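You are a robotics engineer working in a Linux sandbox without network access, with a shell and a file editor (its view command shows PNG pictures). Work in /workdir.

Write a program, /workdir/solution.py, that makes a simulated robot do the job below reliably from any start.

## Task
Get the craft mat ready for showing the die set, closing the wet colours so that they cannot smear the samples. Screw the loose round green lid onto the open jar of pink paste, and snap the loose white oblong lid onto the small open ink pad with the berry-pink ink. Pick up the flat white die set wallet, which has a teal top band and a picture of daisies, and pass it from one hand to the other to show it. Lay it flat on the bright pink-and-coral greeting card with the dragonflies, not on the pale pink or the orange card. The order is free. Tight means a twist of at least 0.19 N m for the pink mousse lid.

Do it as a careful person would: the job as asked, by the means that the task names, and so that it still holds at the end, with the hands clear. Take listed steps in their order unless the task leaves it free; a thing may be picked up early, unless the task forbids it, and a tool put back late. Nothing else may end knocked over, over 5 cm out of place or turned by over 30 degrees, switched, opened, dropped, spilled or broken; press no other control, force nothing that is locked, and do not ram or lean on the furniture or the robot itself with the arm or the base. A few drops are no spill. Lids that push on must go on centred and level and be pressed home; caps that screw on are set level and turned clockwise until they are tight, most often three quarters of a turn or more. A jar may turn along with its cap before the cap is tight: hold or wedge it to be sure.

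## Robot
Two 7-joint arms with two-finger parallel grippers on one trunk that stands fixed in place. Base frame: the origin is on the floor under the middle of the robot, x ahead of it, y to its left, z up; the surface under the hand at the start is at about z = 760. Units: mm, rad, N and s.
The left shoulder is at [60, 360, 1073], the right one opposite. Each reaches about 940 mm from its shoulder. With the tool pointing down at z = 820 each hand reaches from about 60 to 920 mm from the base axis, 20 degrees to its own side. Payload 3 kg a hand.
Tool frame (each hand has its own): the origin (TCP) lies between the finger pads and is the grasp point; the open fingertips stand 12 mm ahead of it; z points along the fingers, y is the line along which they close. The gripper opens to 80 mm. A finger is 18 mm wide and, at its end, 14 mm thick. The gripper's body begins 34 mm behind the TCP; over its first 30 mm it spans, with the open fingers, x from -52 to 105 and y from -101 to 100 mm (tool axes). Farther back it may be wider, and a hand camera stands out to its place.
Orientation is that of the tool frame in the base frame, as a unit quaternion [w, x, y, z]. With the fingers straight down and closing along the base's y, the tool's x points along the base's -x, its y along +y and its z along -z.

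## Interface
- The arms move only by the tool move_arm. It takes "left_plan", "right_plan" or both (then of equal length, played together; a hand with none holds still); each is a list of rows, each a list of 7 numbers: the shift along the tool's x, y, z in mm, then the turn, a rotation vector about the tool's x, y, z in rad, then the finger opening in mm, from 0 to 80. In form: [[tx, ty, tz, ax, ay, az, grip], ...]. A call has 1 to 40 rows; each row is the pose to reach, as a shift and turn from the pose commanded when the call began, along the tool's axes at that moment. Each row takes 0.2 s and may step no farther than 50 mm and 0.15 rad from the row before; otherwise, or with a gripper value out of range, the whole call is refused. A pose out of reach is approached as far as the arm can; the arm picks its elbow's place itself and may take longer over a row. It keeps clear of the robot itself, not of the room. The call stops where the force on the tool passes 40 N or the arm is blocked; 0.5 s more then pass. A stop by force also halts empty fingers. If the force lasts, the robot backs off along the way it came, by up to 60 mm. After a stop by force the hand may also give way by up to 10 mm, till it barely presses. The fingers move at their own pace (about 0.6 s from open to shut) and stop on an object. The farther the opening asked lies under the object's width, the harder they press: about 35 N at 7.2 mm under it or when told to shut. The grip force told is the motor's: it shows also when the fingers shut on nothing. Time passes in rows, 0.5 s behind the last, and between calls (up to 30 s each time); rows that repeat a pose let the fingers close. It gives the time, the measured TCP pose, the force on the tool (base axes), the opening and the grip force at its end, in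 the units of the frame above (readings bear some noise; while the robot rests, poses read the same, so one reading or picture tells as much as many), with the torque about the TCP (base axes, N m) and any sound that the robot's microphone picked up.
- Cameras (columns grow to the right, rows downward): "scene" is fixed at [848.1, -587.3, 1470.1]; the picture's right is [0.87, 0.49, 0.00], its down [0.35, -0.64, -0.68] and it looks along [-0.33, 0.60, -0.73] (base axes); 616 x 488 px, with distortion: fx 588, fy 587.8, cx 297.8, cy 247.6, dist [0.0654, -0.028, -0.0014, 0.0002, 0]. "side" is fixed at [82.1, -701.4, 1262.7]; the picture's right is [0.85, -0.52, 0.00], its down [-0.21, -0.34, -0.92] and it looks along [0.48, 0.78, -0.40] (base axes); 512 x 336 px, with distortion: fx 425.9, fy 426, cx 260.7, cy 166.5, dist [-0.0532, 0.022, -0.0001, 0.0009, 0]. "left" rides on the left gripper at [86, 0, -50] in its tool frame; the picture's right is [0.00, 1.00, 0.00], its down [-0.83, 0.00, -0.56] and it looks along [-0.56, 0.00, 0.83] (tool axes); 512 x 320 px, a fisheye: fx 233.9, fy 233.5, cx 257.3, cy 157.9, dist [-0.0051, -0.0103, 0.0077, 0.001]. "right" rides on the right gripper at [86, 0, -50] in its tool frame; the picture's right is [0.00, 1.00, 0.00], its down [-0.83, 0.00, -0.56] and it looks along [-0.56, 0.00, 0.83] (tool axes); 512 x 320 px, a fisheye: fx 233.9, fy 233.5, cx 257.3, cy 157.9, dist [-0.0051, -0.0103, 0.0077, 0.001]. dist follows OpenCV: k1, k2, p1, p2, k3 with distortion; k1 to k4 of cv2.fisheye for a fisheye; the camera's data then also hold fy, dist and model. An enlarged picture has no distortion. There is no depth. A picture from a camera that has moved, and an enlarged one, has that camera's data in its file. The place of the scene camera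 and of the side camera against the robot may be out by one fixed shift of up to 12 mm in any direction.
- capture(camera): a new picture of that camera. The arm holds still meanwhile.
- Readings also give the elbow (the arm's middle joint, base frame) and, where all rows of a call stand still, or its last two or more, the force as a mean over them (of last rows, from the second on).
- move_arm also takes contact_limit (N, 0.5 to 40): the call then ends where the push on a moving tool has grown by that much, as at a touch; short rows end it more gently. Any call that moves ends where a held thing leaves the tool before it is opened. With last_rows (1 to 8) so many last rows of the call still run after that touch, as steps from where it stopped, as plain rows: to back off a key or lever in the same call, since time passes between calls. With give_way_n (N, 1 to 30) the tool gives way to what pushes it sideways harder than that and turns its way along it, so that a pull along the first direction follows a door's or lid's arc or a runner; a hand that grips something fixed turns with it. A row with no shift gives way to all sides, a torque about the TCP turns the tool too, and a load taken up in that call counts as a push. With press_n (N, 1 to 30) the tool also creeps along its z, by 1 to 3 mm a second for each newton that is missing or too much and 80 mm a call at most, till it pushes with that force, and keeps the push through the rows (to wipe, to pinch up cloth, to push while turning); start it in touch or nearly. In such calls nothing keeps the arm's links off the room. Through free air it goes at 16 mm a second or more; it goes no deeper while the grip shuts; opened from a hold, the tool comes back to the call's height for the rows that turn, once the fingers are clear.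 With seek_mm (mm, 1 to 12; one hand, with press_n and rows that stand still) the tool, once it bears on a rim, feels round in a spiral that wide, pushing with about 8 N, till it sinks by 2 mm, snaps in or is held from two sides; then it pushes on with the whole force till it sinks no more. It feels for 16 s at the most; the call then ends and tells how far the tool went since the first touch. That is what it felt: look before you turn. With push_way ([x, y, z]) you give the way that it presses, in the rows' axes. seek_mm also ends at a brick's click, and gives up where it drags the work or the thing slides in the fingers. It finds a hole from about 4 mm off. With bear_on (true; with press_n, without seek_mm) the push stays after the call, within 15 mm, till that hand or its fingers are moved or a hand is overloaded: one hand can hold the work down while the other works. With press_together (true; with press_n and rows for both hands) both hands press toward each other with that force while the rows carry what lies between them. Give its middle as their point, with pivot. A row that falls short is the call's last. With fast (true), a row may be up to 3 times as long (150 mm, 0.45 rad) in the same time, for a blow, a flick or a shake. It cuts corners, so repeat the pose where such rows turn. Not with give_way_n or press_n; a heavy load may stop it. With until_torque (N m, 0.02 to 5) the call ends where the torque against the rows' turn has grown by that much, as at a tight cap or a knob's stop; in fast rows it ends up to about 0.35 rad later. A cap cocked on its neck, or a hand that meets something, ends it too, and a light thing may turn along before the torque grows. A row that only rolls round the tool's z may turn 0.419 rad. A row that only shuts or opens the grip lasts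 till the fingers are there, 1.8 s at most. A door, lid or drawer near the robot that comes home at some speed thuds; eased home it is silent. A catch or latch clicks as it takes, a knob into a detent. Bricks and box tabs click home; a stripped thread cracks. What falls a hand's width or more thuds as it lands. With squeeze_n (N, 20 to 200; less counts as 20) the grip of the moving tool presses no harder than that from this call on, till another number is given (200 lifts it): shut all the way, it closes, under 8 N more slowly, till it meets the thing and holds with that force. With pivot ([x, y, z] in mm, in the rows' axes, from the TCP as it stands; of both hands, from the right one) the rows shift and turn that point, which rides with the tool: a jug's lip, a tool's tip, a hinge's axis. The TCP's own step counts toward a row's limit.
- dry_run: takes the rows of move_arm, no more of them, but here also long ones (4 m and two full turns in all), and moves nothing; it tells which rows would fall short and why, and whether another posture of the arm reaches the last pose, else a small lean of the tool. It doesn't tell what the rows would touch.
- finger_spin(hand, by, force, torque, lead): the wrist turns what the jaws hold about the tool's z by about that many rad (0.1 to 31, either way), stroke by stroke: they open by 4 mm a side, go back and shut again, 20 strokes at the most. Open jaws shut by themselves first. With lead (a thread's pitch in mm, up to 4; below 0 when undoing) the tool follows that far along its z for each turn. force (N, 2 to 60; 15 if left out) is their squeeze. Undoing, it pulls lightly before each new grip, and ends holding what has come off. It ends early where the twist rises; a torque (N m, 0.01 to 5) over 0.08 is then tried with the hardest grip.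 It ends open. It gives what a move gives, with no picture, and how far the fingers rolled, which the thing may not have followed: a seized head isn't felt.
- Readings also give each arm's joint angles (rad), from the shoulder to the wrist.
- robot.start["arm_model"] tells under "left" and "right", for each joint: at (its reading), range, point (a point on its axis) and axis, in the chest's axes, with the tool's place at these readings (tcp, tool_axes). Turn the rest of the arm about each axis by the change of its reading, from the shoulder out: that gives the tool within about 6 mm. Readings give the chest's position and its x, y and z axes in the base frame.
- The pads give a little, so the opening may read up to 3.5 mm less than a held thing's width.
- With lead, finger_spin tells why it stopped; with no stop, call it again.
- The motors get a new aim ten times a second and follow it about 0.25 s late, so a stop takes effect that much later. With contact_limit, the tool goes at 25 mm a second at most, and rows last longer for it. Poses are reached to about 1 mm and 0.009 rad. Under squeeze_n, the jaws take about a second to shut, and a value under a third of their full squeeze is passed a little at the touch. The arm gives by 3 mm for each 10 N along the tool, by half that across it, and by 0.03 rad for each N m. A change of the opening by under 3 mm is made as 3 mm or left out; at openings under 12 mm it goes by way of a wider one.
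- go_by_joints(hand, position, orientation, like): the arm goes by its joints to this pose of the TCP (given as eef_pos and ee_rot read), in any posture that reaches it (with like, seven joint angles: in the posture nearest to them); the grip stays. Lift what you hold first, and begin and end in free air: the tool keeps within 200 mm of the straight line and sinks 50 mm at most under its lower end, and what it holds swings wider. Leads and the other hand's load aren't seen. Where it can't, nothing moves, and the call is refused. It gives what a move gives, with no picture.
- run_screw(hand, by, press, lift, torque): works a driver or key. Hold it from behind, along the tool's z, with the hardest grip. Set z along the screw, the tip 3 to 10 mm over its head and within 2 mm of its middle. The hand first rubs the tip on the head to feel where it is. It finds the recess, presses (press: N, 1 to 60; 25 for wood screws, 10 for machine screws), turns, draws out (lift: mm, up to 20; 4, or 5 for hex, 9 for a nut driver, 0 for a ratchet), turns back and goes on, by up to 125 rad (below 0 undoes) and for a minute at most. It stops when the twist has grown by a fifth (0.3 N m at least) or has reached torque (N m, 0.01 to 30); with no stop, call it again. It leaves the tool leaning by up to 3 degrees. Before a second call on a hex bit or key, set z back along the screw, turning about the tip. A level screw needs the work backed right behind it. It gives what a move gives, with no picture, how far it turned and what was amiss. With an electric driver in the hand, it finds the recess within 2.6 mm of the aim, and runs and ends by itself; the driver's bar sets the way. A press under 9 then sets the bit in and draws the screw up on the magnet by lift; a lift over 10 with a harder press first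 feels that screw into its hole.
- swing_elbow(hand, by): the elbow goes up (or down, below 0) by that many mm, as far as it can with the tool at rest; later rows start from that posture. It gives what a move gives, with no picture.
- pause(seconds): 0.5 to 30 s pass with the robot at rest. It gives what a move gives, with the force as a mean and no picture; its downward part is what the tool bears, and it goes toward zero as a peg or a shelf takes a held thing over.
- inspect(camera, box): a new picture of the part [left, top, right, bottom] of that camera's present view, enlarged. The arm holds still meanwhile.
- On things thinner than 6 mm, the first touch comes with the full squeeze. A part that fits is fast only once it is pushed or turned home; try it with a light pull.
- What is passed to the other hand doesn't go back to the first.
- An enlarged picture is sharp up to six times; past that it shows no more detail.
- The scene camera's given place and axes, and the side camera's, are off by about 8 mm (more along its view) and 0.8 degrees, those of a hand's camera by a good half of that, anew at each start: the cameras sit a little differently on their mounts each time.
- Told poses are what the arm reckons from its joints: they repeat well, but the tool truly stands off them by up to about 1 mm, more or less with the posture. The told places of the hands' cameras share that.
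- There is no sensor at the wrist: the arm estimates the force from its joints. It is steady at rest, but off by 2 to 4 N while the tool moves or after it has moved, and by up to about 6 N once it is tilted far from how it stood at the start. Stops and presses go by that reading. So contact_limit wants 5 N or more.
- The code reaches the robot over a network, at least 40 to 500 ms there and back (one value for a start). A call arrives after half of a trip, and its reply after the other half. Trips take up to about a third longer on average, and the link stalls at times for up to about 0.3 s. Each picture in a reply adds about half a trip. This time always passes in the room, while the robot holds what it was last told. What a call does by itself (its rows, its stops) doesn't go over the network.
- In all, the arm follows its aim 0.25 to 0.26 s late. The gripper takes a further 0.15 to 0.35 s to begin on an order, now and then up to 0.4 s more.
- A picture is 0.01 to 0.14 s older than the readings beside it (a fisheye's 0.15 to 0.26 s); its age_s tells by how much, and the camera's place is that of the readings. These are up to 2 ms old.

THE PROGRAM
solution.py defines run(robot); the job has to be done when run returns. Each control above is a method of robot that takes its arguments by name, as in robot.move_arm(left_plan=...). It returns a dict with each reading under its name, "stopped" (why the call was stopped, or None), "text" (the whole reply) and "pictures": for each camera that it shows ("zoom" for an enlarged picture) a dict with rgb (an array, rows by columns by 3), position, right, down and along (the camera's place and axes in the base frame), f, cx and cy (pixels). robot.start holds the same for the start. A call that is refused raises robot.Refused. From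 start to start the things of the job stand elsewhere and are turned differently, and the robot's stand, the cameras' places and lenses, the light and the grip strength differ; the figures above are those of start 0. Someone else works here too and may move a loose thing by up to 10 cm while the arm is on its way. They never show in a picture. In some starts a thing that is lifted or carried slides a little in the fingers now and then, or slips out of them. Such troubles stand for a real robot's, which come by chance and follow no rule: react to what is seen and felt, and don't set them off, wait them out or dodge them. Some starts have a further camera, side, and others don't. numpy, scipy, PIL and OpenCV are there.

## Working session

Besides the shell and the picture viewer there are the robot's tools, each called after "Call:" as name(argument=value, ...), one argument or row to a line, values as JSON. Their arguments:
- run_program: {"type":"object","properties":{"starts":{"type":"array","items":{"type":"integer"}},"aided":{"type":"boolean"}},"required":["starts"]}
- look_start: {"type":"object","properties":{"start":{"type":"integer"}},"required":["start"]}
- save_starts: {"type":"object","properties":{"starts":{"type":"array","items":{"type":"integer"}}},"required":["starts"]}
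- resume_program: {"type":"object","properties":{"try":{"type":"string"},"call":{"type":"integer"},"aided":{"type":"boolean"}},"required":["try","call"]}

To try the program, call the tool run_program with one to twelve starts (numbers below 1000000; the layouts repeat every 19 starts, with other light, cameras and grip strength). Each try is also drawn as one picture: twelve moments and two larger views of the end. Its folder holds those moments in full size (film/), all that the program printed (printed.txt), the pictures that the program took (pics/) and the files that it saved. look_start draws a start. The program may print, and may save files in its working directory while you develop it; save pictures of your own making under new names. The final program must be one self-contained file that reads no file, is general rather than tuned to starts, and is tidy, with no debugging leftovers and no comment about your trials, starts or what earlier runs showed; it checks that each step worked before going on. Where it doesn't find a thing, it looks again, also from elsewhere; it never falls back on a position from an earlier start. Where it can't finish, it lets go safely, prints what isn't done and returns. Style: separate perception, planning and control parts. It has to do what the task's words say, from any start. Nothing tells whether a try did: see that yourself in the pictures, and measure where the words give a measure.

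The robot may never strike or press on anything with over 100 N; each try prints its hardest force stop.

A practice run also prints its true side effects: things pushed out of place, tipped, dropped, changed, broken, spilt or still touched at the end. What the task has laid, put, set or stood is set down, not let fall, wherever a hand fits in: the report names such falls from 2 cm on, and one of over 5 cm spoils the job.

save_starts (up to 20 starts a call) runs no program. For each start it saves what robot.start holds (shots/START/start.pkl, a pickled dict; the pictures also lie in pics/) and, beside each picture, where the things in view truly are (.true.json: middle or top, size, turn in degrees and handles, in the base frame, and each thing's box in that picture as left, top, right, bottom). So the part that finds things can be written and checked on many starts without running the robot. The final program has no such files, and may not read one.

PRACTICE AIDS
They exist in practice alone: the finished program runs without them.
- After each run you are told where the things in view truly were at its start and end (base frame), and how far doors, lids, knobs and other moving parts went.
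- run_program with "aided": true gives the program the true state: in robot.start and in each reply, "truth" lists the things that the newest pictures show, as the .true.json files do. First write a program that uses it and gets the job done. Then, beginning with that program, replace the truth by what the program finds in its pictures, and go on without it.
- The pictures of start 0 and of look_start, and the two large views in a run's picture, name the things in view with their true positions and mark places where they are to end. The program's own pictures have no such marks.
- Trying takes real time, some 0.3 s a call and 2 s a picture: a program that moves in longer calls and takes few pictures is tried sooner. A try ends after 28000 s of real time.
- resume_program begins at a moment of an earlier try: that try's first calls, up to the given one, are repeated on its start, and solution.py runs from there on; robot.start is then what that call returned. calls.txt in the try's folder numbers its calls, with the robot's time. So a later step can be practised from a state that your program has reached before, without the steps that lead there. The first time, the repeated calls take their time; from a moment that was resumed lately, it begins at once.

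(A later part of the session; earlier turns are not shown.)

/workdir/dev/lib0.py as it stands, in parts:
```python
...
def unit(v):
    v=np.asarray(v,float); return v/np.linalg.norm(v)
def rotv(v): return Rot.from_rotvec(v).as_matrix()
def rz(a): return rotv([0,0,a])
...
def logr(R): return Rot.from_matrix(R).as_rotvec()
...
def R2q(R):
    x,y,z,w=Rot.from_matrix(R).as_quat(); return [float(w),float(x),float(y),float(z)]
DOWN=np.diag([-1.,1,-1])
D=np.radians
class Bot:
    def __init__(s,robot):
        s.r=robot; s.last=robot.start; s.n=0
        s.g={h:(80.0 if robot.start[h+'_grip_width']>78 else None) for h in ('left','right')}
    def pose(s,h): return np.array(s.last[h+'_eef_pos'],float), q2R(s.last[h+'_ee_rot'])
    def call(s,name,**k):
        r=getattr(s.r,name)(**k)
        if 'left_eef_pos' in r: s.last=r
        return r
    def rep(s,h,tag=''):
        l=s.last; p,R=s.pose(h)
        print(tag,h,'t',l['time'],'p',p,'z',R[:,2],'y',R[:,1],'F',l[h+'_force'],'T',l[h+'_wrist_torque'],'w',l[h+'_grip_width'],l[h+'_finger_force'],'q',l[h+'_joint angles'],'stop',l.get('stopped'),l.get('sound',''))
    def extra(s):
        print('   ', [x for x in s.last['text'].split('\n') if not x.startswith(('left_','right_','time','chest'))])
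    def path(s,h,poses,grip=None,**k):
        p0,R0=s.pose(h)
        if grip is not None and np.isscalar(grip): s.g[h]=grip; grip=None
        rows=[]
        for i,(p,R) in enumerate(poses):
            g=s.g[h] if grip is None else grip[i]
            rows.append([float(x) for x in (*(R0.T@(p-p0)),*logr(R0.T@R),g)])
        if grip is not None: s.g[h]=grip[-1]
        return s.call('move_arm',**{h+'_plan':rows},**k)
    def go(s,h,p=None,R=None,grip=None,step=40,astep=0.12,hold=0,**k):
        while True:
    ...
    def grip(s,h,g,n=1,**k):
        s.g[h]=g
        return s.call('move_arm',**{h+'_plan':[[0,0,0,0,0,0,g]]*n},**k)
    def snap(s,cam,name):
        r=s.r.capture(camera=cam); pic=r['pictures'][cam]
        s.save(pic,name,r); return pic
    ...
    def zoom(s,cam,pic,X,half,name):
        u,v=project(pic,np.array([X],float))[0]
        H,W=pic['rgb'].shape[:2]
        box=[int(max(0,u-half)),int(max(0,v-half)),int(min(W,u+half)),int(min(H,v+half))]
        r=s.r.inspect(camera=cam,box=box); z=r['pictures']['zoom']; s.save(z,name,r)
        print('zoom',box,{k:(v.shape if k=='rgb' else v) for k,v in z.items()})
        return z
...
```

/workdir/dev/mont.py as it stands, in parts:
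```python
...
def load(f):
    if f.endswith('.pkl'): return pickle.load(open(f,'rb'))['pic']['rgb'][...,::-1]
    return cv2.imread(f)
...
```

View /workdir/pics/v.png

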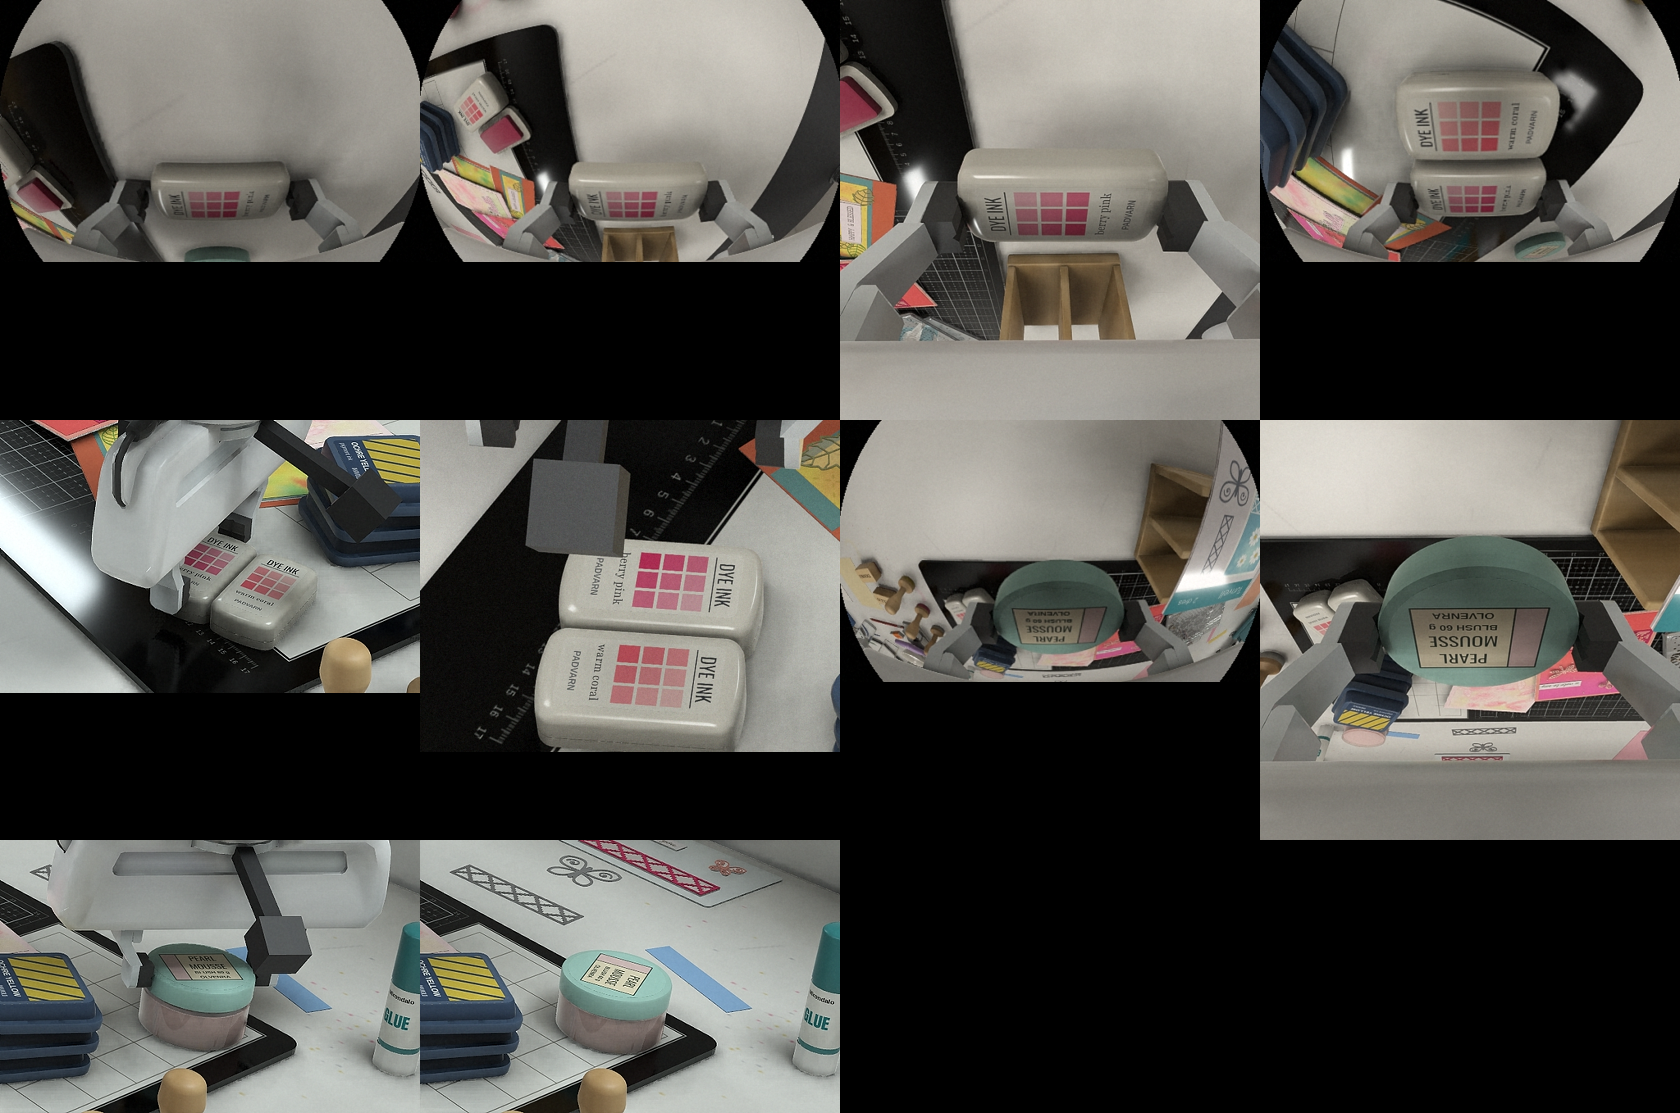

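```bash
cd /workdir && sed -n 55,77p runs/003_start0/calls.txt | tr '\n' ';'; cat > dev/e3.py <<'E'
def run(robot):
    b=Bot(robot); h='right'
    b.rep(h,'start'); b.g[h]=80
    def tr():
        r=robot.capture(camera='scene'); print([(t['name'][12:],t['centre'],t['yaw']) for t in r['truth'] if 'mousse' in t['name']])
    b.go(h,[786,-202,880],rz(D(90))@DOWN); b.rep(h)
    b.go(h,[786,-202,830],rz(D(90))@DOWN); b.rep(h)
    for press in (0,10,20,30,30,0):
        b.go(h,[781,-203,830],rz(D(90))@DOWN)
        b.go(h,[781,-203,806],rz(D(90))@DOWN); b.rep(h,'down')
        k={}
        if press:
            b.grip(h,0); k=dict(press_n=press)
            b.grip(h,0,n=5,**k); b.rep(h,'pressed')
        T=[];F=[]
        for i in range(40):
            r=b.call('move_arm',right_plan=[[0,0,0,0,0,0.03*j,b.g[h]] for j in (1,2)],**k)
            T.append(r['right_wrist_torque'][2]); F.append(r['right_force'][2])
            if r['stopped']: print(r['stopped'])
        print('press',press,'Tz',np.mean(T),np.std(T),np.round(T,2),'Fz',np.mean(F),np.std(F)); tr()
        b.rep(h,'end')
        r=robot.pause(seconds=1); b.last=r; b.rep(h,'pause'); b.extra()
        b.grip(h,80); b.rep(h,'open')
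        r=robot.pause(seconds=1); b.last=r; b.rep(h,'pause')
        b.call('move_arm',right_plan=[[0,0,-25,0,0,0,80]]*2); b.rep(h,'up25')
E
cat dev/lib0.py dev/e3.py > solution.py
```

```text
55 78.9 s capture;56 81.0 s move_arm;57 81.3 s capture;58 83.2 s move_arm;59 83.6 s capture;60 85.6 s move_arm;61 91.5 s move_arm;62 93.3 s move_arm;63 95.1 s move_arm;64 95.4 s capture;65 97.3 s move_arm;66 97.7 s capture;67 99.7 s move_arm;68 100.0 s capture;69 102.0 s move_arm;70 102.7 s capture;71 104.7 s move_arm;72 104.9 s capture;73 106.9 s move_arm;74 107.2 s capture;75 109.5 s move_arm;76 111.4 s move_arm;77 111.7 s inspect;
```

Call:
resume_program(
  try="003_start0",
  call=76,
  aided=true,
)

```text
start 0: the program ran to its end; ended at 500 s after 292 calls; force stops 0; side effects: none; picture: runs/004_start0/film.png
truly, at the start (base frame, mm): pink mousse jar middle [786.0, -202.0, 784.0], turned 152.0 degrees; pink dye ink pad middle [539.0, -157.0, 773.0], turned -66.0 degrees; die set wallet middle [362.0, 130.0, 848.0], turned -90.0 degrees; dragonfly greeting card middle [646.0, 99.0, 769.0], turned -85.0 degrees; yellow blending tool middle [510.0, -305.0, 796.0], turned -90.0 degrees; pink blending tool middle [580.0, -305.0, 796.0], turned -90.0 degrees; coral dye pad lid middle [556.0, -194.0, 778.0], turned -66.0 degrees; coral dye ink pad middle [556.0, -194.0, 773.0], turned -66.0 degrees; wooden stamp middle [485.0, -405.0, 772.0], turned -82.0 degrees; pink dye pad lid middle [400.0, -170.0, 766.0], turned -90.0 degrees; wooden stamp middle [550.0, -390.0, 772.0], turned -96.0 degrees; white blending tool middle [650.0, -302.0, 796.0], turned -90.0 degrees; dragonfly greeting card front middle [646.0, 99.0, 771.0], turned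 to -0.0 degrees (shut 0.0, open 178.0); yellow pigment pad lid middle [669.0, -168.0, 815.0], turned -119.0 degrees; yellow pigment ink pad middle [669.0, -168.0, 809.0], turned -119.0 degrees; red pigment pad lid middle [670.0, -166.0, 797.0], turned -114.0 degrees
truly, at the end (base frame, mm): pink mousse jar middle [784.0, -203.0, 784.0], turned -170.0 degrees; pink dye ink pad middle [541.0, -156.0, 773.0], turned -66.0 degrees; die set wallet middle [364.0, 135.0, 848.0], turned -89.0 degrees; dragonfly greeting card middle [646.0, 99.0, 769.0], turned -85.0 degrees; pink mousse lid middle [784.0, -203.0, 799.0], turned 14.0 degrees; yellow pigment pad lid middle [669.0, -168.0, 815.0], turned -119.0 degrees; yellow pigment ink pad middle [669.0, -168.0, 809.0], turned -119.0 degrees; red pigment pad lid middle [670.0, -166.0, 797.0], turned -114.0 degrees; red pigment ink pad middle [670.0, -166.0, 791.0], turned -114.0 degrees; glue stick middle [865.0, -295.0, 808.0], turned -90.0 degrees; green pigment pad lid middle [668.0, -163.0, 779.0], turned -112.0 degrees; green pigment ink pad middle [668.0, -163.0, 773.0], turned -112.0 degrees; blue card offcut middle [895.0, -185.0, 760.0], turned -16.0 degrees; white blending tool middle [650.0, -302.0, 796.0], turned -90.0 degrees; punch lever middle [699.0, -390.0, 807.0], turned to -0.0 degrees (shut 0.0, open 15.0); flower punch middle [700.0, -390.0, 778.0], turned -90.0 degrees
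truly, parts that move: dragonfly greeting card front turns from 0 (shut) to 178 (open) degrees: -0 at the start, -0 to -0 on the way, -0 at the end; die wallet cover turns from 0 (shut) to 178 (open) degrees: -0 at the start, -0 to -0 on the way, -0 at the end; orange card flap turns from 0 (shut) to 178 (open) degrees: -0 at the start, -0 to -0 on the way, -0 at the end; punch lever turns from 0 (shut) to 15 (open) degrees: -0 at the start, -0 to -0 on the way, -0 at the end
7.8] T [-0.11, 0.2, 0.32] w 66.4 33.3 q [0.384, 0.963, -0.234, 1.311, 0.237, 0.885, 0.925] stop None 
pause right t 433.3 p [ 785.9 -203.1  803.9] z [ 0.01 -0.01 -1.  ] y [0.74 0.67 0.01] F [1.8, -1.9, 28.1] T [-0.11, 0.19, 0.15] w 66.4 33.9 q [0.384, 0.963, -0.234, 1.311, 0.239, 0.885, 0.93] stop None 
    []
open right t 435.7 p [ 785.7 -202.9  803.9] z [ 0.01 -0.01 -1.  ] y [0.74 0.67 0.  ] F [-0.1, -0.3, 3.5] T [0.26, -0.01, -0.05] w 80.0 0.1 q [0.386, 0.962, -0.234, 1.314, 0.237, 0.885, 0.93] stop None 
pause right t 437.5 p [ 785.8 -202.9  804. ] z [ 0.01 -0.01 -1.  ] y [0.74 0.67 0.  ] F [0.0, -0.4, 3.5] T [0.26, 0.0, -0.04] w 80.0 0.1 q [0.386, 0.962, -0.234, 1.314, 0.237, 0.885, 0.93] stop None 
up25 right t 438.9 p [ 781.  -202.9  811. ] z [-0. -0. -1.] y [ 0.74  0.67 -0.  ] F [1.2, 0.2, 0.6] T [0.13, 0.04, -0.1] w 80.0 0.1 q [0.387, 0.937, -0.234, 1.335, 0.237, 0.897, 0.929] stop None 
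down right t 445.0 p [ 780.8 -203.4  806.1] z [-0.  0. -1.] y [-1.  0.  0.] F [-0.4, -0.5, 1.9] T [0.12, -0.17, 0.09] w 80.0 0.1 q [0.065, 0.942, 0.202, 1.335, -0.209, 0.888, -1.251] stop None 
press 0 Tz -0.010000000000000002 0.07927799190191437 [ 0.03  0.11  0.03 -0.04 -0.12 -0.04 -0.15 -0.02 -0.08  0.01  0.14  0.03  0.05  0.1  -0.03  0.01  0.01  0.02  0.09  0.    0.02 -0.13 -0.14 -0.01  0.02 -0.1  -0.02 -0.14 -0.03  0.06 -0.13  0.05 -0.03
 -0.02 -0.13  0.09 -0.05  0.02  0.17 -0.05] Fz 1.8575000000000004 1.000971403187923
[('jar', [784.0, -203.0, 784.0], -170.0), ('lid', [784.0, -203.0, 799.0], 14.0)]
end right t 493.5 p [ 780.7 -203.9  806.4] z [-0.  0. -1.] y [0.74 0.67 0.  ] F [0.1, 0.3, 0.6] T [0.02, 0.21, -0.05] w 80.0 0.0 q [0.372, 0.941, -0.215, 1.339, 0.232, 0.885, 0.927] stop None 
pause right t 495.8 p [ 780.8 -204.   806.4] z [-0.  0. -1.] y [0.74 0.67 0.  ] F [0.2, 0.3, 0.6] T [0.03, 0.22, -0.05] w 80.0 0.1 q [0.372, 0.941, -0.215, 1.339, 0.232, 0.885, 0.927] stop None 
    []
open right t 496.8 p [ 780.8 -204.   806.5] z [-0.  0. -1.] y [0.74 0.67 0.  ] F [0.2, 0.4, 0.6] T [0.02, 0.22, -0.05] w 80.0 0.0 q [0.372, 0.941, -0.215, 1.339, 0.232, 0.885, 0.927] stop None 
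pause right t 498.6 p [ 780.8 -204.   806.4] z [-0.  0. -1.] y [0.74 0.67 0.  ] F [0.2, 0.3, 0.6] T [0.02, 0.21, -0.05] w 80.0 0.0 q [0.372, 0.941, -0.215, 1.339, 0.232, 0.885, 0.927] stop None 
up25 right t 499.8 p [ 780.8 -203.4  830.9] z [-0.  0. -1.] y [0.74 0.67 0.  ] F [0.3, -0.8, 0.5] T [0.23, -0.02, -0.09] w 80.0 0.0 q [0.377, 0.899, -0.222, 1.349, 0.222, 0.92, 0.932] stop None
```

```bash
cd /workdir/runs/004_start0; cut -c1-250 printed.txt | sed -e 's/ q \[.*//' -e 's/ z \[.*\] F/ F/'
```

```text
start right t 111.4 p [ 750.1 -203.1  940.9] F [0.3, 0.5, -0.7] T [0.18, -0.04, 0.12] w 80.0 0.0
 right t 117.4 p [ 786.6 -202.3  880.9] F [-1.3, -1.5, 2.1] T [0.14, -0.21, -0.13] w 80.0 0.1
 right t 118.6 p [ 785.6 -201.7  829.6] F [-0.8, -0.6, 1.3] T [0.07, -0.01, 0.12] w 80.0 0.0
down right t 120.6 p [ 780.5 -203.7  806.3] F [0.3, -1.7, 2.2] T [0.15, 0.11, -0.01] w 80.0 0.0
press 0 Tz -0.041499999999999995 0.09600911415068884 [ 0.09 -0.06  0.16 -0.06 -0.07 -0.01 -0.23  0.18 -0.02 -0.05  0.03 -0.08  0.    0.03 -0.05 -0.02 -0.21 -0.13 -0.1   0.08 -0.12 -0.06 -0.18 -0.04  0.08  0.11 -0.09 -0.1  -0.08 -0.18 -0.06 -0.15 -0.0
  0.04 -0.05  0.12 -0.11 -0.01 -0.16 -0.06] Fz 1.1975000000000002 0.8793427943640637
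[('jar', [781.0, -203.0, 784.0], 9.0), ('lid', [781.0, -203.0, 800.0], -156.0)]
end right t 169.6 p [ 780.6 -203.6  806.2] F [0.2, -2.0, 1.1] T [0.22, 0.03, -0.06] w 80.0 0.1
pause right t 171.8 p [ 780.6 -203.7  806.2] F [0.2, -2.0, 1.2] T [0.21, 0.03, -0.07] w 80.0 0.1
    []
open right t 172.8 p [ 780.6 -203.7  806.2] F [0.2, -2.1, 1.2] T [0.23, 0.02, -0.07] w 80.0 0.0
pause right t 174.6 p [ 780.6 -203.7  806.2] F [0.2, -2.1, 1.2] T [0.23, 0.03, -0.06] w 80.0 0.1
up25 right t 175.8 p [ 780.5 -203.4  831.2] F [1.6, 0.3, 2.0] T [-0.02, 0.25, -0.08] w 80.0 0.1
down right t 181.9 p [ 781.8 -203.9  807. ] F [0.8, -0.4, 2.2] T [0.05, 0.05, -0.04] w 80.0 0.1
pressed right t 185.7 p [ 782.7 -203.7  806.1] F [-1.8, -1.9, 10.8] T [0.09, 0.19, 0.09] w 67.3 35.0
press 10 Tz 0.052500000000000005 0.08410558839934479 [ 0.05  0.15 -0.06  0.08  0.06  0.14  0.1  -0.03  0.19  0.15 -0.02  0.    0.02  0.13  0.08 -0.07  0.12 -0.04  0.09 -0.01  0.02  0.07  0.12  0.1   0.05  0.24  0.13  0.07 -0.04  0.16 -0.11  0.1   0.0
  0.09  0.01  0.02 -0.05 -0.17  0.01  0.07] Fz 9.867500000000001 1.4155188977897826
[('jar', [783.0, -204.0, 784.0], -127.0), ('lid', [783.0, -204.0, 800.0], 68.0)]
end right t 233.9 p [ 783.1 -203.6  805.5] F [0.7, -2.3, 12.4] T [0.33, 0.25, 0.07] w 67.0 34.7
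pause right t 236.2 p [ 783.1 -203.6  805.5] F [0.8, -2.3, 12.2] T [0.35, 0.24, 0.01] w 67.0 33.7
    []
open right t 237.8 p [ 783.1 -203.6  805.5] F [0.2, -2.0, 2.0] T [0.32, 0.12, -0.04] w 80.0 0.0
pause right t 239.6 p [ 783.1 -203.6  805.6] F [0.2, -2.0, 2.0] T [0.31, 0.13, -0.04] w 80.0 0.1
up25 right t 240.9 p [ 781.2 -204.   823.7] F [-1.1, -0.5, 1.3] T [0.19, -0.06, -0.13] w 80.0 0.1
down right t 246.9 p [ 781.9 -203.8  807. ] F [1.2, -1.9, 2.5] T [0.18, 0.13, -0.01] w 80.0 0.0
pressed right t 250.8 p [ 782.9 -203.2  805.9] F [-5.0, -2.6, 20.8] T [0.03, 0.25, 0.0] w 67.6 34.8
press 20 Tz 0.14400000000000002 0.09520504188329523 [-0.06  0.09  0.04  0.14  0.04  0.13  0.16  0.19  0.12  0.01  0.11 -0.06  0.26  0.17  0.1   0.2   0.29 -0.04  0.2   0.22  0.31  0.03  0.08  0.27  0.35  0.14  0.15  0.19  0.13  0.08  0.12  0.21  0.21
  0.13  0.19  0.11  0.24  0.1   0.14  0.27] Fz 19.79 1.126898398259577
[('jar', [784.0, -203.0, 784.0], 98.0), ('lid', [784.0, -203.0, 799.0], -69.0)]
end right t 299.7 p [ 785.  -203.   804.6] F [0.8, -0.5, 19.9] T [-0.15, 0.21, 0.27] w 67.6 34.9
pause right t 302.1 p [ 784.9 -203.   804.6] F [1.1, 0.3, 20.0] T [-0.17, 0.21, 0.15] w 67.6 34.5
    []
open right t 303.9 p [ 784.7 -203.3  803.6] F [0.6, 1.5, 2.5] T [-0.12, 0.32, 0.02] w 79.5 0.0
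pause right t 305.7 p [ 784.8 -203.3  803.7] F [0.7, 1.6, 2.5] T [-0.12, 0.33, 0.03] w 79.5 0.1
up25 right t 306.9 p [ 780.9 -203.9  816.1] F [1.3, -0.9, 1.1] T [0.29, 0.1, 0.11] w 79.5 0.2
down right t 312.9 p [ 780.2 -202.5  806. ] F [1.3, 0.2, 2.0] T [0.0, 0.11, 0.01] w 79.5 0.1
pressed right t 316.7 p [ 783.  -201.8  804.2] F [-6.0, -2.4, 28.5] T [0.03, 0.22, 0.08] w 67.6 34.9
press 30 Tz 0.22974999999999998 0.09443218466179844 [0.1  0.31 0.37 0.14 0.27 0.23 0.25 0.36 0.33 0.35 0.22 0.37 0.15 0.28 0.22 0.3  0.41 0.43 0.11 0.16 0.12 0.15 0.25 0.22 0.22 0.1  0.2  0.28 0.12 0.11 0.06 0.1  0.23 0.2  0.27 0.12 0.3  0.26 0.22
 0.3 ] Fz 29.722500000000004 1.402941107103217
[('jar', [786.0, -203.0, 784.0], -30.0), ('lid', [786.0, -203.0, 799.0], 155.0)]
end right t 365.4 p [ 786.3 -202.9  803.5] F [3.1, -0.7, 29.0] T [-0.33, 0.3, 0.3] w 67.6 33.7
pause right t 367.6 p [ 786.1 -202.8  803.5] F [2.5, -0.5, 29.4] T [-0.33, 0.3, 0.11] w 67.6 34.4
    []
open right t 369.8 p [ 785.9 -203.1  803.5] F [0.6, -0.2, 1.5] T [0.13, 0.11, -0.15] w 79.5 0.1
pause right t 371.5 p [ 786.  -203.1  803.8] F [0.5, -0.2, 1.5] T [0.13, 0.1, -0.15] w 79.5 0.2
up25 right t 372.7 p [ 780.4 -203.   809.1] F [1.9, -0.5, -1.5] T [0.14, 0.07, -0.09] w 79.5 0.1
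down right t 378.7 p [ 780.8 -202.5  806.9] F [0.4, -0.2, 1.7] T [0.0, -0.05, -0.03] w 79.5 0.0
pressed right t 382.5 p [ 784.1 -201.9  804.4] F [-5.0, -2.2, 27.3] T [-0.01, 0.26, 0.11] w 66.4 33.9
press 30 Tz 0.22625 0.09251182356866608 [0.25 0.23 0.26 0.37 0.07 0.3  0.46 0.32 0.2  0.21 0.16 0.38 0.2  0.07 0.27 0.27 0.3  0.26 0.28 0.15 0.32 0.19 0.28 0.15 0.13 0.15 0.15 0.07 0.25 0.01 0.29 0.21 0.22 0.24 0.26 0.32 0.22 0.12 0.14
 0.32] Fz 29.85 1.5187165634179407
[('jar', [785.0, -203.0, 784.0], -170.0), ('lid', [785.0, -203.0, 799.0], 14.0)]
end right t 431.1 p [ 786.  -203.2  803.9] F [2.2, -2.3, 27.8] T [-0.11, 0.2, 0.32] w 66.4 33.3
pause right t 433.3 p [ 785.9 -203.1  803.9] F [1.8, -1.9, 28.1] T [-0.11, 0.19, 0.15] w 66.4 33.9
    []
open right t 435.7 p [ 785.7 -202.9  803.9] F [-0.1, -0.3, 3.5] T [0.26, -0.01, -0.05] w 80.0 0.1
pause right t 437.5 p [ 785.8 -202.9  804. ] F [0.0, -0.4, 3.5] T [0.26, 0.0, -0.04] w 80.0 0.1
up25 right t 438.9 p [ 781.  -202.9  811. ] F [1.2, 0.2, 0.6] T [0.13, 0.04, -0.1] w 80.0 0.1
down right t 445.0 p [ 780.8 -203.4  806.1] F [-0.4, -0.5, 1.9] T [0.12, -0.17, 0.09] w 80.0 0.1
press 0 Tz -0.010000000000000002 0.07927799190191437 [ 0.03  0.11  0.03 -0.04 -0.12 -0.04 -0.15 -0.02 -0.08  0.01  0.14  0.03  0.05  0.1  -0.03  0.01  0.01  0.02  0.09  0.    0.02 -0.13 -0.14 -0.01  0.02 -0.1  -0.02 -0.14 -0.03  0.06 -0.13  0.05 -0.0
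 -0.02 -0.13  0.09 -0.05  0.02  0.17 -0.05] Fz 1.8575000000000004 1.000971403187923
[('jar', [784.0, -203.0, 784.0], -170.0), ('lid', [784.0, -203.0, 799.0], 14.0)]
end right t 493.5 p [ 780.7 -203.9  806.4] F [0.1, 0.3, 0.6] T [0.02, 0.21, -0.05] w 80.0 0.0
pause right t 495.8 p [ 780.8 -204.   806.4] F [0.2, 0.3, 0.6] T [0.03, 0.22, -0.05] w 80.0 0.1
    []
open right t 496.8 p [ 780.8 -204.   806.5] F [0.2, 0.4, 0.6] T [0.02, 0.22, -0.05] w 80.0 0.0
pause right t 498.6 p [ 780.8 -204.   806.4] F [0.2, 0.3, 0.6] T [0.02, 0.21, -0.05] w 80.0 0.0
up25 right t 499.8 p [ 780.8 -203.4  830.9] F [0.3, -0.8, 0.5] T [0.23, -0.02, -0.09] w 80.0 0.0
```

```bash
cd /workdir && cat > dev/kin0.py <<'E'
class Arm:
    def __init__(s,start,h):
        m=start['arm_model'][h]; c=np.array(start['chest position']); A=np.array(start['chest axes']).T
        s.at=np.array(m['at']); s.lo,s.hi=np.array(m['range']).T
        s.pt=np.array(m['point'])@A.T+c; s.ax=np.array(m['axis'])@A.T; s.ax/=np.linalg.norm(s.ax,axis=1)[:,None]
        s.p0=A@np.array(m['tcp'])+c; s.R0=Rot.from_matrix(A@np.array(m['tool_axes']).T).as_matrix()
    def fk(s,q):
        R=np.eye(3);t=np.zeros(3);P=[];A=[]
        Rs=Rot.from_rotvec(s.ax*(q-s.at)[:,None]).as_matrix()
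        for i in range(7):
            P.append(R@s.pt[i]+t);A.append(R@s.ax[i])
            t=t+R@(s.pt[i]-Rs[i]@s.pt[i]);R=R@Rs[i]
        return R@s.p0+t,R@s.R0,np.array(P),np.array(A)
    def ik(s,p,R,q,margin=0.05,it=80,pull=0.0):
        q=np.array(q,float)
        for _ in range(it):
            pp,RR,P,A=s.fk(q)
            e=np.r_[(p-pp)/300,logr(R@RR.T)]
            if np.abs(e).max()<1e-4: return q
            J=np.vstack([np.cross(A,pp-P).T/300,A.T])
            free=np.ones(7,bool)
            for _ in range(3):
                Jf=J*free
                dq=Jf.T@np.linalg.solve(Jf@Jf.T+1e-3*np.eye(6),e)
                bad=((q<=s.lo+margin+1e-6)&(dq<0))|((q>=s.hi-margin-1e-6)&(dq>0))
                if not bad.any(): break
                free&=~bad
            dq*=min(1,0.4/np.abs(dq).max())
            q=np.clip(q+dq,s.lo+margin,s.hi-margin)
        return None
    def sols(s,p,R,n=30):
        rng=np.random.default_rng(0); out=[]
        for i in range(n):
            q=s.ik(np.array(p,float),R,s.lo+(s.hi-s.lo)*rng.uniform(.15,.85,7))
            if q is not None: out.append(q)
        return out
def frame(z,y):
    z=unit(z); y=unit(np.array(y,float)-np.dot(y,z)*z); return np.column_stack([np.cross(y,z),y,z])
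E
cat > dev/t1.py <<'E'
exec(open('dev/lib0.py').read()); exec(open('dev/kin0.py').read())
st=pickle.load(open('shots/0/start.pkl','rb'))
arms={h:Arm(st,h) for h in ('left','right')}
def follow(h,p,R,q0,n=25):
    a=arms[h]; p0,R0,_,_=a.fk(q0); w=logr(R0.T@R); q=q0
    for i in range(1,n+1):
        q=a.ik(p0+(np.array(p)-p0)*i/n,R0@rotv(w*i/n),q)
        if q is None: return None
    return q
def show(h,p,R,tag):
    a=arms[h]; q=follow(h,p,R,a.at)
    print(tag,'follow',q, None if q is None else ('elbow',a.fk(q)[2][3].round(),'wrist',a.fk(q)[2][4].round()))
    if q is None:
        S=a.sols(p,R,20); S.sort(key=lambda q:np.abs(q-a.at).sum())
        for q in S[:2]: print('     ',q,'elbow',a.fk(q)[2][3].round(),'wrist',a.fk(q)[2][4].round())
for off in ([0,0,0],[100,100,0]):
  print('OFF',off); off=np.array(off)
  for sy in (1,-1):
    for az in (90,60,30,0):
        z=[np.cos(D(az)),np.sin(D(az)),-0.15]
        show('right',off+[285,70,874],frame(z,[0,0,sy]),f'pick az{az} y{sy}')
  for sy in (1,-1):
    for th in (0,35,65):
        z=[0,-np.cos(D(th)),-np.sin(D(th))]
        show('left',off+[646,165,{0:950,35:850,65:800}[th]],frame(z,[0,0,sy]),f'lay th{th} y{sy}')
E
python3 dev/t1.py
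```

```text
OFF [0, 0, 0]
pick az90 y1 follow [ 0.74  0.29  0.09  2.67  2.37  1.27 -1.46] ('elbow', array([ 179., -241., 1353.]), 'wrist', array([ 275., -122.,  991.]))
pick az60 y1 follow None None
      [-0.6  -0.81  2.03  2.72 -2.81  1.12 -0.9 ] elbow [-108. -156. 1265.] wrist [140. -71. 973.]
      [-0.6  -0.81  2.03  2.72 -2.81  1.12 -0.9 ] elbow [-107. -156. 1266.] wrist [141. -71. 973.]
pick az30 y1 follow None None
      [ 1.12  0.31  0.23  2.65 -2.29  1.34 -1.76] elbow [ 117. -197. 1350.] wrist [127. -41. 990.]
      [ 1.    0.32  0.35  2.65 -2.31  1.37 -1.78] elbow [ 129. -200. 1349.] wrist [128. -42. 990.]
pick az0 y1 follow None None
      [ 1.6   0.43 -0.11  2.4  -1.58  1.36 -1.89] elbow [  63. -154. 1326.] wrist [ 93.  42. 987.]
      [ 1.01  0.48  0.48  2.4  -1.71  1.59 -1.9 ] elbow [ 139. -162. 1320.] wrist [ 93.  41. 987.]
pick az90 y-1 follow None None
      [ 0.88  0.28 -0.04  2.67  2.39  1.29  1.71] elbow [ 169. -232. 1353.] wrist [ 273. -122.  991.]
      [ 1.1   0.29 -0.24  2.68  2.41  1.33  1.74] elbow [ 154. -220. 1353.] wrist [ 270. -122.  991.]
pick az60 y-1 follow None None
      [-0.5   1.12  1.13  2.72  2.81  1.12  0.58] elbow [ 358. -439. 1180.] wrist [ 250. -138.  953.]
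      [ 2.8   1.31 -1.13  2.67 -2.72  0.92 -3.57] elbow [-211. -184. 1121.] wrist [116. -62. 941.]
pick az30 y-1 follow [-0.28 -1.68  2.13  2.72  0.45 -0.45  0.04] ('elbow', array([-218., -206.,  996.]), 'wrist', array([ 152., -108.,  908.]))
pick az0 y-1 follow [ 0.6   0.66  0.89  2.41 -1.86  1.84  1.19] ('elbow', array([ 218., -175., 1291.]), 'wrist', array([ 92.,  37., 986.]))
lay th0 y1 follow None None
      [-1.11  1.44  1.32  2.03  0.34  0.72 -3.58] elbow [ 271.  608. 1094.] wrist [566. 372. 987.]
      [-1.11  1.42  1.31  2.02  0.37  0.73 -3.59] elbow [ 272.  607. 1098.] wrist [567. 372. 988.]
lay th35 y1 follow [-0.89  1.1   1.09  2.05  0.08  0.5  -3.32] ('elbow', array([ 304.,  547., 1183.]), 'wrist', array([559., 326., 981.]))
lay th65 y1 follow [-0.43  0.78  0.69  2.02 -0.07  0.43 -2.99] ('elbow', array([ 324.,  425., 1253.]), 'wrist', array([559., 265., 982.]))
lay th0 y-1 follow [-0.17  0.61  0.17  1.93  1.49  1.51 -0.95] ('elbow', array([ 305.,  388., 1287.]), 'wrist', array([ 595.,  372., 1022.]))
lay th35 y-1 follow [-0.11  0.6   0.26  1.96  1.16  0.91 -0.8 ] ('elbow', array([ 306.,  366., 1288.]), 'wrist', array([ 585.,  298., 1021.]))
lay th65 y-1 follow [ 0.02  0.63  0.26  1.99  0.58  0.51 -0.28] ('elbow', array([ 310.,  334., 1281.]), 'wrist', array([561., 230., 998.]))
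OFF [100, 100, 0]
pick az90 y1 follow [ 0.6   0.53  0.24  2.22  2.28  1.05 -1.35] ('elbow', array([ 236., -215., 1306.]), 'wrist', array([366., -22., 990.]))
pick az60 y1 follow None None
pick az30 y1 follow None None
      [ 1.04  0.5   0.14  2.25 -2.43  1.16 -1.88] elbow [ 163. -161. 1311.] wrist [232.  51. 988.]
      [ 1.11  0.5   0.07  2.25 -2.42  1.14 -1.86] elbow [ 154. -158. 1311.] wrist [231.  52. 988.]
pick az0 y1 follow None None
      [ 1.01  0.65  0.32  2.03 -1.85  1.47 -2.09] elbow [ 173. -131. 1277.] wrist [192. 126. 980.]
      [ 1.53  0.64 -0.24  2.02 -1.65  1.2  -2.05] elbow [  90. -108. 1278.] wrist [192. 129. 982.]
pick az90 y-1 follow None None
      [-0.04  0.81  0.91  2.16  2.14  0.71  1.54] elbow [ 326. -307. 1255.] wrist [388. -22. 992.]
      [ 0.88  0.51 -0.04  2.23  2.34  1.14  1.87] elbow [ 205. -188. 1309.] wrist [359. -22. 988.]
pick az60 y-1 follow None None
pick az30 y-1 follow [ 0.43  0.65  0.73  2.29 -2.59  1.35  1.04] ('elbow', array([ 256., -210., 1287.]), 'wrist', array([240.,  35., 980.]))
pick az0 y-1 follow [ 0.75  0.73  0.61  2.04 -1.98  1.62  1.01] ('elbow', array([ 219., -147., 1262.]), 'wrist', array([191., 123., 978.]))
lay th0 y1 follow [-1.04  1.68  1.43  1.54 -0.02  1.06 -3.31] ('elbow', array([ 289.,  588., 1028.]), 'wrist', array([659., 472., 964.]))
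lay th35 y1 follow [-0.79  1.15  0.96  1.59  0.12  0.86 -3.4 ] ('elbow', array([ 325.,  531., 1158.]), 'wrist', array([661., 422., 987.]))
lay th65 y1 follow [-0.47  0.94  0.63  1.62 -0.09  0.71 -3.13] ('elbow', array([ 345.,  450., 1204.]), 'wrist', array([658., 353., 987.]))
lay th0 y-1 follow [-0.32  0.88  0.2   1.45  1.33  1.61 -0.75] ('elbow', array([ 346.,  438., 1211.]), 'wrist', array([ 681.,  472., 1010.]))
lay th35 y-1 follow [-0.23  0.84  0.21  1.53  0.93  1.11 -0.65] ('elbow', array([ 345.,  409., 1224.]), 'wrist', array([ 676.,  404., 1013.]))
lay th65 y-1 follow [-0.08  0.82  0.16  1.6   0.47  0.77 -0.31] ('elbow', array([ 347.,  368., 1229.]), 'wrist', array([662., 328., 999.]))
```

```bash
cd /workdir && python3 - <<'E'
s=open('dev/lib0.py').read()
s=s.replace("""        s.r=robot; s.last=robot.start; s.n=0
""","""        s.r=robot; s.last=robot.start; s.n=0
        s.cmd={h:s.pose(h) for h in ('left','right')}
""")
s=s.replace("""        p0,R0=s.pose(h)
        if grip is not None and np.isscalar""","""        p0,R0=s.cmd[h]
        if grip is not None and np.isscalar""")
s=s.replace("""        return s.call('move_arm',**{h+'_plan':rows},**k)
""","""        r=s.call('move_arm',**{h+'_plan':rows},**k)
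        s.cmd[h]=(np.array(poses[-1][0],float),poses[-1][1])
        if r['stopped']:
            print('STOP',r['stopped'][:200]); s.cmd[h]=s.pose(h)
        return r
    def joints(s,h,p,R,like=None):
        k={} if like is None else dict(like=[float(x) for x in like])
        r=s.call('go_by_joints',hand=h,position=[float(x) for x in p],orientation=R2q(R),**k)
        s.cmd[h]=(np.array(p,float),R)
        if r['stopped']: print('STOP',r['stopped'])
        return r
    def tr(s,*keys,cam='scene'):
        r=s.r.capture(camera=cam); print('   TRUE',[(t['name'],t['centre'],t.get('yaw'),t.get('tilt'),t.get('foot_top_z'),t.get('now')) for t in r['truth'] if any(k in t['name'] for k in keys)])
        return r['pictures'][cam]
""")
s=s.replace("""            p0,R0=s.pose(h)
            p1=""","""            p0,R0=s.cmd[h]
            p1=""")
s=s.replace("'p',p,'z',R[:,2],'y',R[:,1]","'p',p,'dp',p-s.cmd[h][0],'dR',logr(R@s.cmd[h][1].T)*1000")
open('dev/lib1.py','w').write(s)
E
cat > dev/e4.py <<'E'
def run(robot):
    b=Bot(robot); h='right'
    def view(name,X,half=110):
        for cam in ('scene','side'):
            pic=b.tr('wallet',cam=cam) if cam=='scene' else robot.capture(camera=cam)['pictures'][cam]
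            b.zoom(cam,pic,X,half*pic['f']/550,f'{name}_{cam}')
    b.go('left',[520,400,1050],DOWN)
    th=np.arcsin(22/135)
    R=frame([0,np.cos(th),-np.sin(th)],[0,0,1])
    b.go(h,[330,-60,980],R); b.rep(h)
    b.go(h,[292,10,871],R); b.rep(h)
    b.snap(h,'a')
    b.go(h,[292,70,871],R,step=5,contact_limit=8); b.rep(h)
    view('b',[330,60,850])
    b.path(h,[b.cmd[h]]*8,grip=list(np.linspace(70,0,8))); b.rep(h,'closed')
    b.grip(h,0); b.rep(h,'closed')
    view('c',[330,60,850])
    b.go(h,[292,70,950],R,step=20); b.rep(h)
    R2=frame([0,1,0],[0,0,1])
    b.go(h,[430,-30,960],R2,step=25); b.rep(h)
    view('d',[500,30,960])
    b.go('left',[500,200,1150],DOWN); b.rep('left'); b.snap('left','e')
    L=frame([0,-1,0],[0,0,-1])
    b.go('left',[500,200,960],L); b.rep('left'); b.snap('left','f')
    b.go('left',[500,95,960],L,step=10); b.rep('left')
    b.grip('left',0); b.rep('left','closed'); b.rep(h)
    view('g',[500,30,960])
    b.grip(h,80); b.go(h,[430,-130,960]); b.rep(h); b.rep('left')
    view('h',[500,30,960])
    b.go(h,[450,-250,1050],DOWN); b.rep(h)
    h='left'
    W=150;d=10;zs=773.5
    yaw=D(5); u=np.array([np.sin(yaw),-np.cos(yaw),0]); up=np.array([0,0,1.])
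    F=np.array([646,99,zs])+u*W/2
    def Rt(t): return frame(u*np.cos(t)-up*np.sin(t),-up*np.cos(t)-u*np.sin(t))
    a0=D(37)
    P=F+(W-d)*(-u*np.cos(a0)+up*np.sin(a0))
    b.go(h,P+[0,0,60],Rt(a0),step=25); b.rep(h)
    b.go(h,P+[0,0,1],Rt(a0),step=10); b.rep(h)
    view('i',[646,130,820])
    b.path(h,[b.cmd[h]]*8,grip=list(np.linspace(10,80,8))); b.rep(h,'open')
    b.grip(h,80)
    view('j',[646,130,820])
    a1=a0-np.arcsin(40/W)
    N=lambda a:F+W*(-u*np.cos(a)+up*np.sin(a))
    c=Rt(a0).T@(N(a1)-P); print('contact',c)
    t2=D(60); a2=np.arcsin((10+(12-c[2])*np.sin(t2))/W)
    poses=[]
    for s in np.linspace(0,1,13)[1:]:
        R=Rt(a0+(t2-a0)*s); poses.append((N(a1+(a2-a1)*s)-R@c,R))
    b.path(h,poses); b.rep(h,'low')
    view('k',[646,130,820])
    p,R=b.cmd[h]
    b.go(h,p-u*10,step=2); b.tr('wallet')
    b.go(h,p-u*30,step=3); b.rep(h,'out')
    view('l',[646,130,820])
    b.go(h,p-u*60+up*150)
    view('m',[646,130,820])
E
cat dev/lib1.py dev/kin0.py dev/e4.py > solution.py
```

```text
(no output)
```

Call:
run_program(
  starts=[0],
  aided=true,
)

```text
start 0: the program ran to its end; ended at 73 s after 67 calls; force stops 0; side effects: none; picture: runs/005_start0/film.png
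truly, at the start (base frame, mm): pink mousse jar middle [786.0, -202.0, 784.0], turned 152.0 degrees; pink dye ink pad middle [539.0, -157.0, 773.0], turned -66.0 degrees; die set wallet middle [362.0, 130.0, 848.0], turned -90.0 degrees; dragonfly greeting card middle [646.0, 99.0, 769.0], turned -85.0 degrees; yellow blending tool middle [510.0, -305.0, 796.0], turned -90.0 degrees; pink blending tool middle [580.0, -305.0, 796.0], turned -90.0 degrees; coral dye pad lid middle [556.0, -194.0, 778.0], turned -66.0 degrees; coral dye ink pad middle [556.0, -194.0, 773.0], turned -66.0 degrees; wooden stamp middle [485.0, -405.0, 772.0], turned -82.0 degrees; pink dye pad lid middle [400.0, -170.0, 766.0], turned -90.0 degrees; wooden stamp middle [550.0, -390.0, 772.0], turned -96.0 degrees; white blending tool middle [650.0, -302.0, 796.0], turned -90.0 degrees; dragonfly greeting card front middle [646.0, 99.0, 771.0], turned to -0.0 degrees (shut 0.0, open 178.0); yellow pigment pad lid middle [669.0, -168.0, 815.0], turned -119.0 degrees; yellow pigment ink pad middle [669.0, -168.0, 809.0], turned -119.0 degrees; red pigment pad lid middle [670.0, -166.0, 797.0], turned -114.0 degrees
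truly, at the end (base frame, mm): pink mousse jar middle [786.0, -202.0, 784.0], turned 152.0 degrees; pink dye ink pad middle [539.0, -157.0, 773.0], turned -66.0 degrees; die set wallet middle [648.0, 90.0, 773.0], turned -85.0 degrees; dragonfly greeting card middle [646.0, 99.0, 769.0], turned -84.0 degrees; flower folder flap middle [639.0, 254.0, 774.0], turned to -0.0 degrees (shut 0.0, open 178.0); flower embossing folder middle [639.0, 254.0, 772.0], turned -68.0 degrees; flower folder sleeve middle [669.0, 266.0, 773.0], turned -68.0 degrees; dragonfly greeting card front middle [646.0, 99.0, 771.0], turned to -0.0 degrees (shut 0.0, open 178.0); die wallet cover middle [648.0, 90.0, 775.0], turned to -0.0 degrees (shut 0.0, open 178.0); leaf folder flap middle [607.0, 289.0, 769.0], turned to -0.0 degrees (shut 0.0, open 178.0); leaf embossing folder middle [607.0, 289.0, 767.0], turned -59.0 degrees; leaf folder sleeve middle [634.0, 305.0, 768.0], turned -59.0 degrees; glass craft mat middle [645.0, 47.0, 763.0], turned -90.0 degrees; yellow blending tool middle [510.0, -305.0, 796.0], turned -90.0 degrees; pale pink greeting card front middle [696.0, -6.0, 771.0], turned to -0.0 degrees (shut 0.0, open 178.0); pale pink greeting card middle [696.0, -6.0, 770.0], turned -104.0 degrees
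truly, parts that move: dragonfly greeting card front turns from 0 (shut) to 178 (open) degrees: -0 at the start, -0 to -0 on the way, -0 at the end; die wallet cover turns from 0 (shut) to 178 (open) degrees: -0 at the start, -0 to -0 on the way, -0 at the end; peach card blank front turns from 0 (shut) to 178 (open) degrees: 2.4 at the start, 2.4 to 2.4 on the way, 2.4 at the end; leaf folder flap turns from 0 (shut) to 178 (open) degrees: -0 at the start, -0 to -0 on the way, -0 at the end; orange card flap turns from 0 (shut) to 178 (open) degrees: -0 at the start, -0 to -0 on the way, -0 at the end; flower folder flap turns from 0 (shut) to 178 (open) degrees: -0 at the start, -0 to -0 on the way, -0 at the end; embosser crank turns from 0 (shut) to 360 (open) degrees: -0 at the start, -0 to -0 on the way, -0 at the end; pale pink greeting card front turns from 0 (shut) to 178 (open) degrees: -0 at the start, -0 to -0 on the way, -0 at the end
5.34  1.14] F [-0.4, -1.0, 0.2] T [0.18, -0.25, 0.43] w 80.0 0.0 q [0.672, 0.637, -0.396, 1.953, 1.222, 0.749, -0.548] stop None 
   TRUE [('die set wallet', [648.0, 91.0, 780.0], -85.0, 6, [770.0, 791.0], None), ('die wallet cover', [648.0, 91.0, 782.0], None, None, None, -0.0)]
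zoom [284, 78, 519, 314] {'position': array([ 848.1, -587.3, 1470.1]), 'right': array([0.87, 0.49, 0.  ]), 'down': array([ 0.35, -0.64, -0.68]), 'along': array([-0.33,  0.6 , -0.73]), 'f': 1220.6, 'cx': 94.7, 'cy': 349.8, 'age_s': 0.108, 'rgb': (488, 616, 3)}
zoom [192, 82, 363, 252] {'position': array([  82.1, -701.4, 1262.7]), 'right': array([ 0.85, -0.52,  0.  ]), 'down': array([-0.21, -0.34, -0.92]), 'along': array([ 0.48,  0.78, -0.4 ]), 'f': 829.9, 'cx': 223.0, 'cy': 165.3, 'age_s': 0.109, 'rgb': (333, 512, 3)}
   TRUE [('die set wallet', [648.0, 90.0, 773.0], -85.0, 3, [769.0, 777.0], None), ('die wallet cover', [648.0, 90.0, 775.0], None, None, None, -0.0)]
out left t 67.3 p [640.4 165.4 814.3] dp [0.16 0.57 0.41] dR [-0.6  -5.34  1.14] F [0.4, -0.8, 0.8] T [0.27, -0.23, 0.26] w 80.0 0.1 q [0.658, 0.623, -0.431, 1.986, 1.23, 0.777, -0.599] stop None 
   TRUE [('die set wallet', [648.0, 90.0, 773.0], -85.0, 3, [769.0, 777.0], None), ('die wallet cover', [648.0, 90.0, 775.0], None, None, None, -0.0)]
zoom [284, 78, 519, 314] {'position': array([ 848.1, -587.3, 1470.1]), 'right': array([0.87, 0.49, 0.  ]), 'down': array([ 0.35, -0.64, -0.68]), 'along': array([-0.33,  0.6 , -0.73]), 'f': 1220.6, 'cx': 94.7, 'cy': 349.8, 'age_s': 0.055, 'rgb': (488, 616, 3)}
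zoom [192, 82, 363, 252] {'position': array([  82.1, -701.4, 1262.7]), 'right': array([ 0.85, -0.52,  0.  ]), 'down': array([-0.21, -0.34, -0.92]), 'along': array([ 0.48,  0.78, -0.4 ]), 'f': 829.9, 'cx': 223.0, 'cy': 165.3, 'age_s': 0.056, 'rgb': (333, 512, 3)}
   TRUE [('die set wallet', [648.0, 90.0, 773.0], -85.0, 3, [769.0, 777.0], None), ('die wallet cover', [648.0, 90.0, 775.0], None, None, None, -0.0)]
zoom [284, 78, 519, 314] {'position': array([ 848.1, -587.3, 1470.1]), 'right': array([0.87, 0.49, 0.  ]), 'down': array([ 0.35, -0.64, -0.68]), 'along': array([-0.33,  0.6 , -0.73]), 'f': 1220.6, 'cx': 94.7, 'cy': 349.8, 'age_s': 0.088, 'rgb': (488, 616, 3)}
zoom [192, 82, 363, 252] {'position': array([  82.1, -701.4, 1262.7]), 'right': array([ 0.85, -0.52,  0.  ]), 'down': array([-0.21, -0.34, -0.92]), 'along': array([ 0.48,  0.78, -0.4 ]), 'f': 829.9, 'cx': 223.0, 'cy': 165.3, 'age_s': 0.106, 'rgb': (333, 512, 3)}
```

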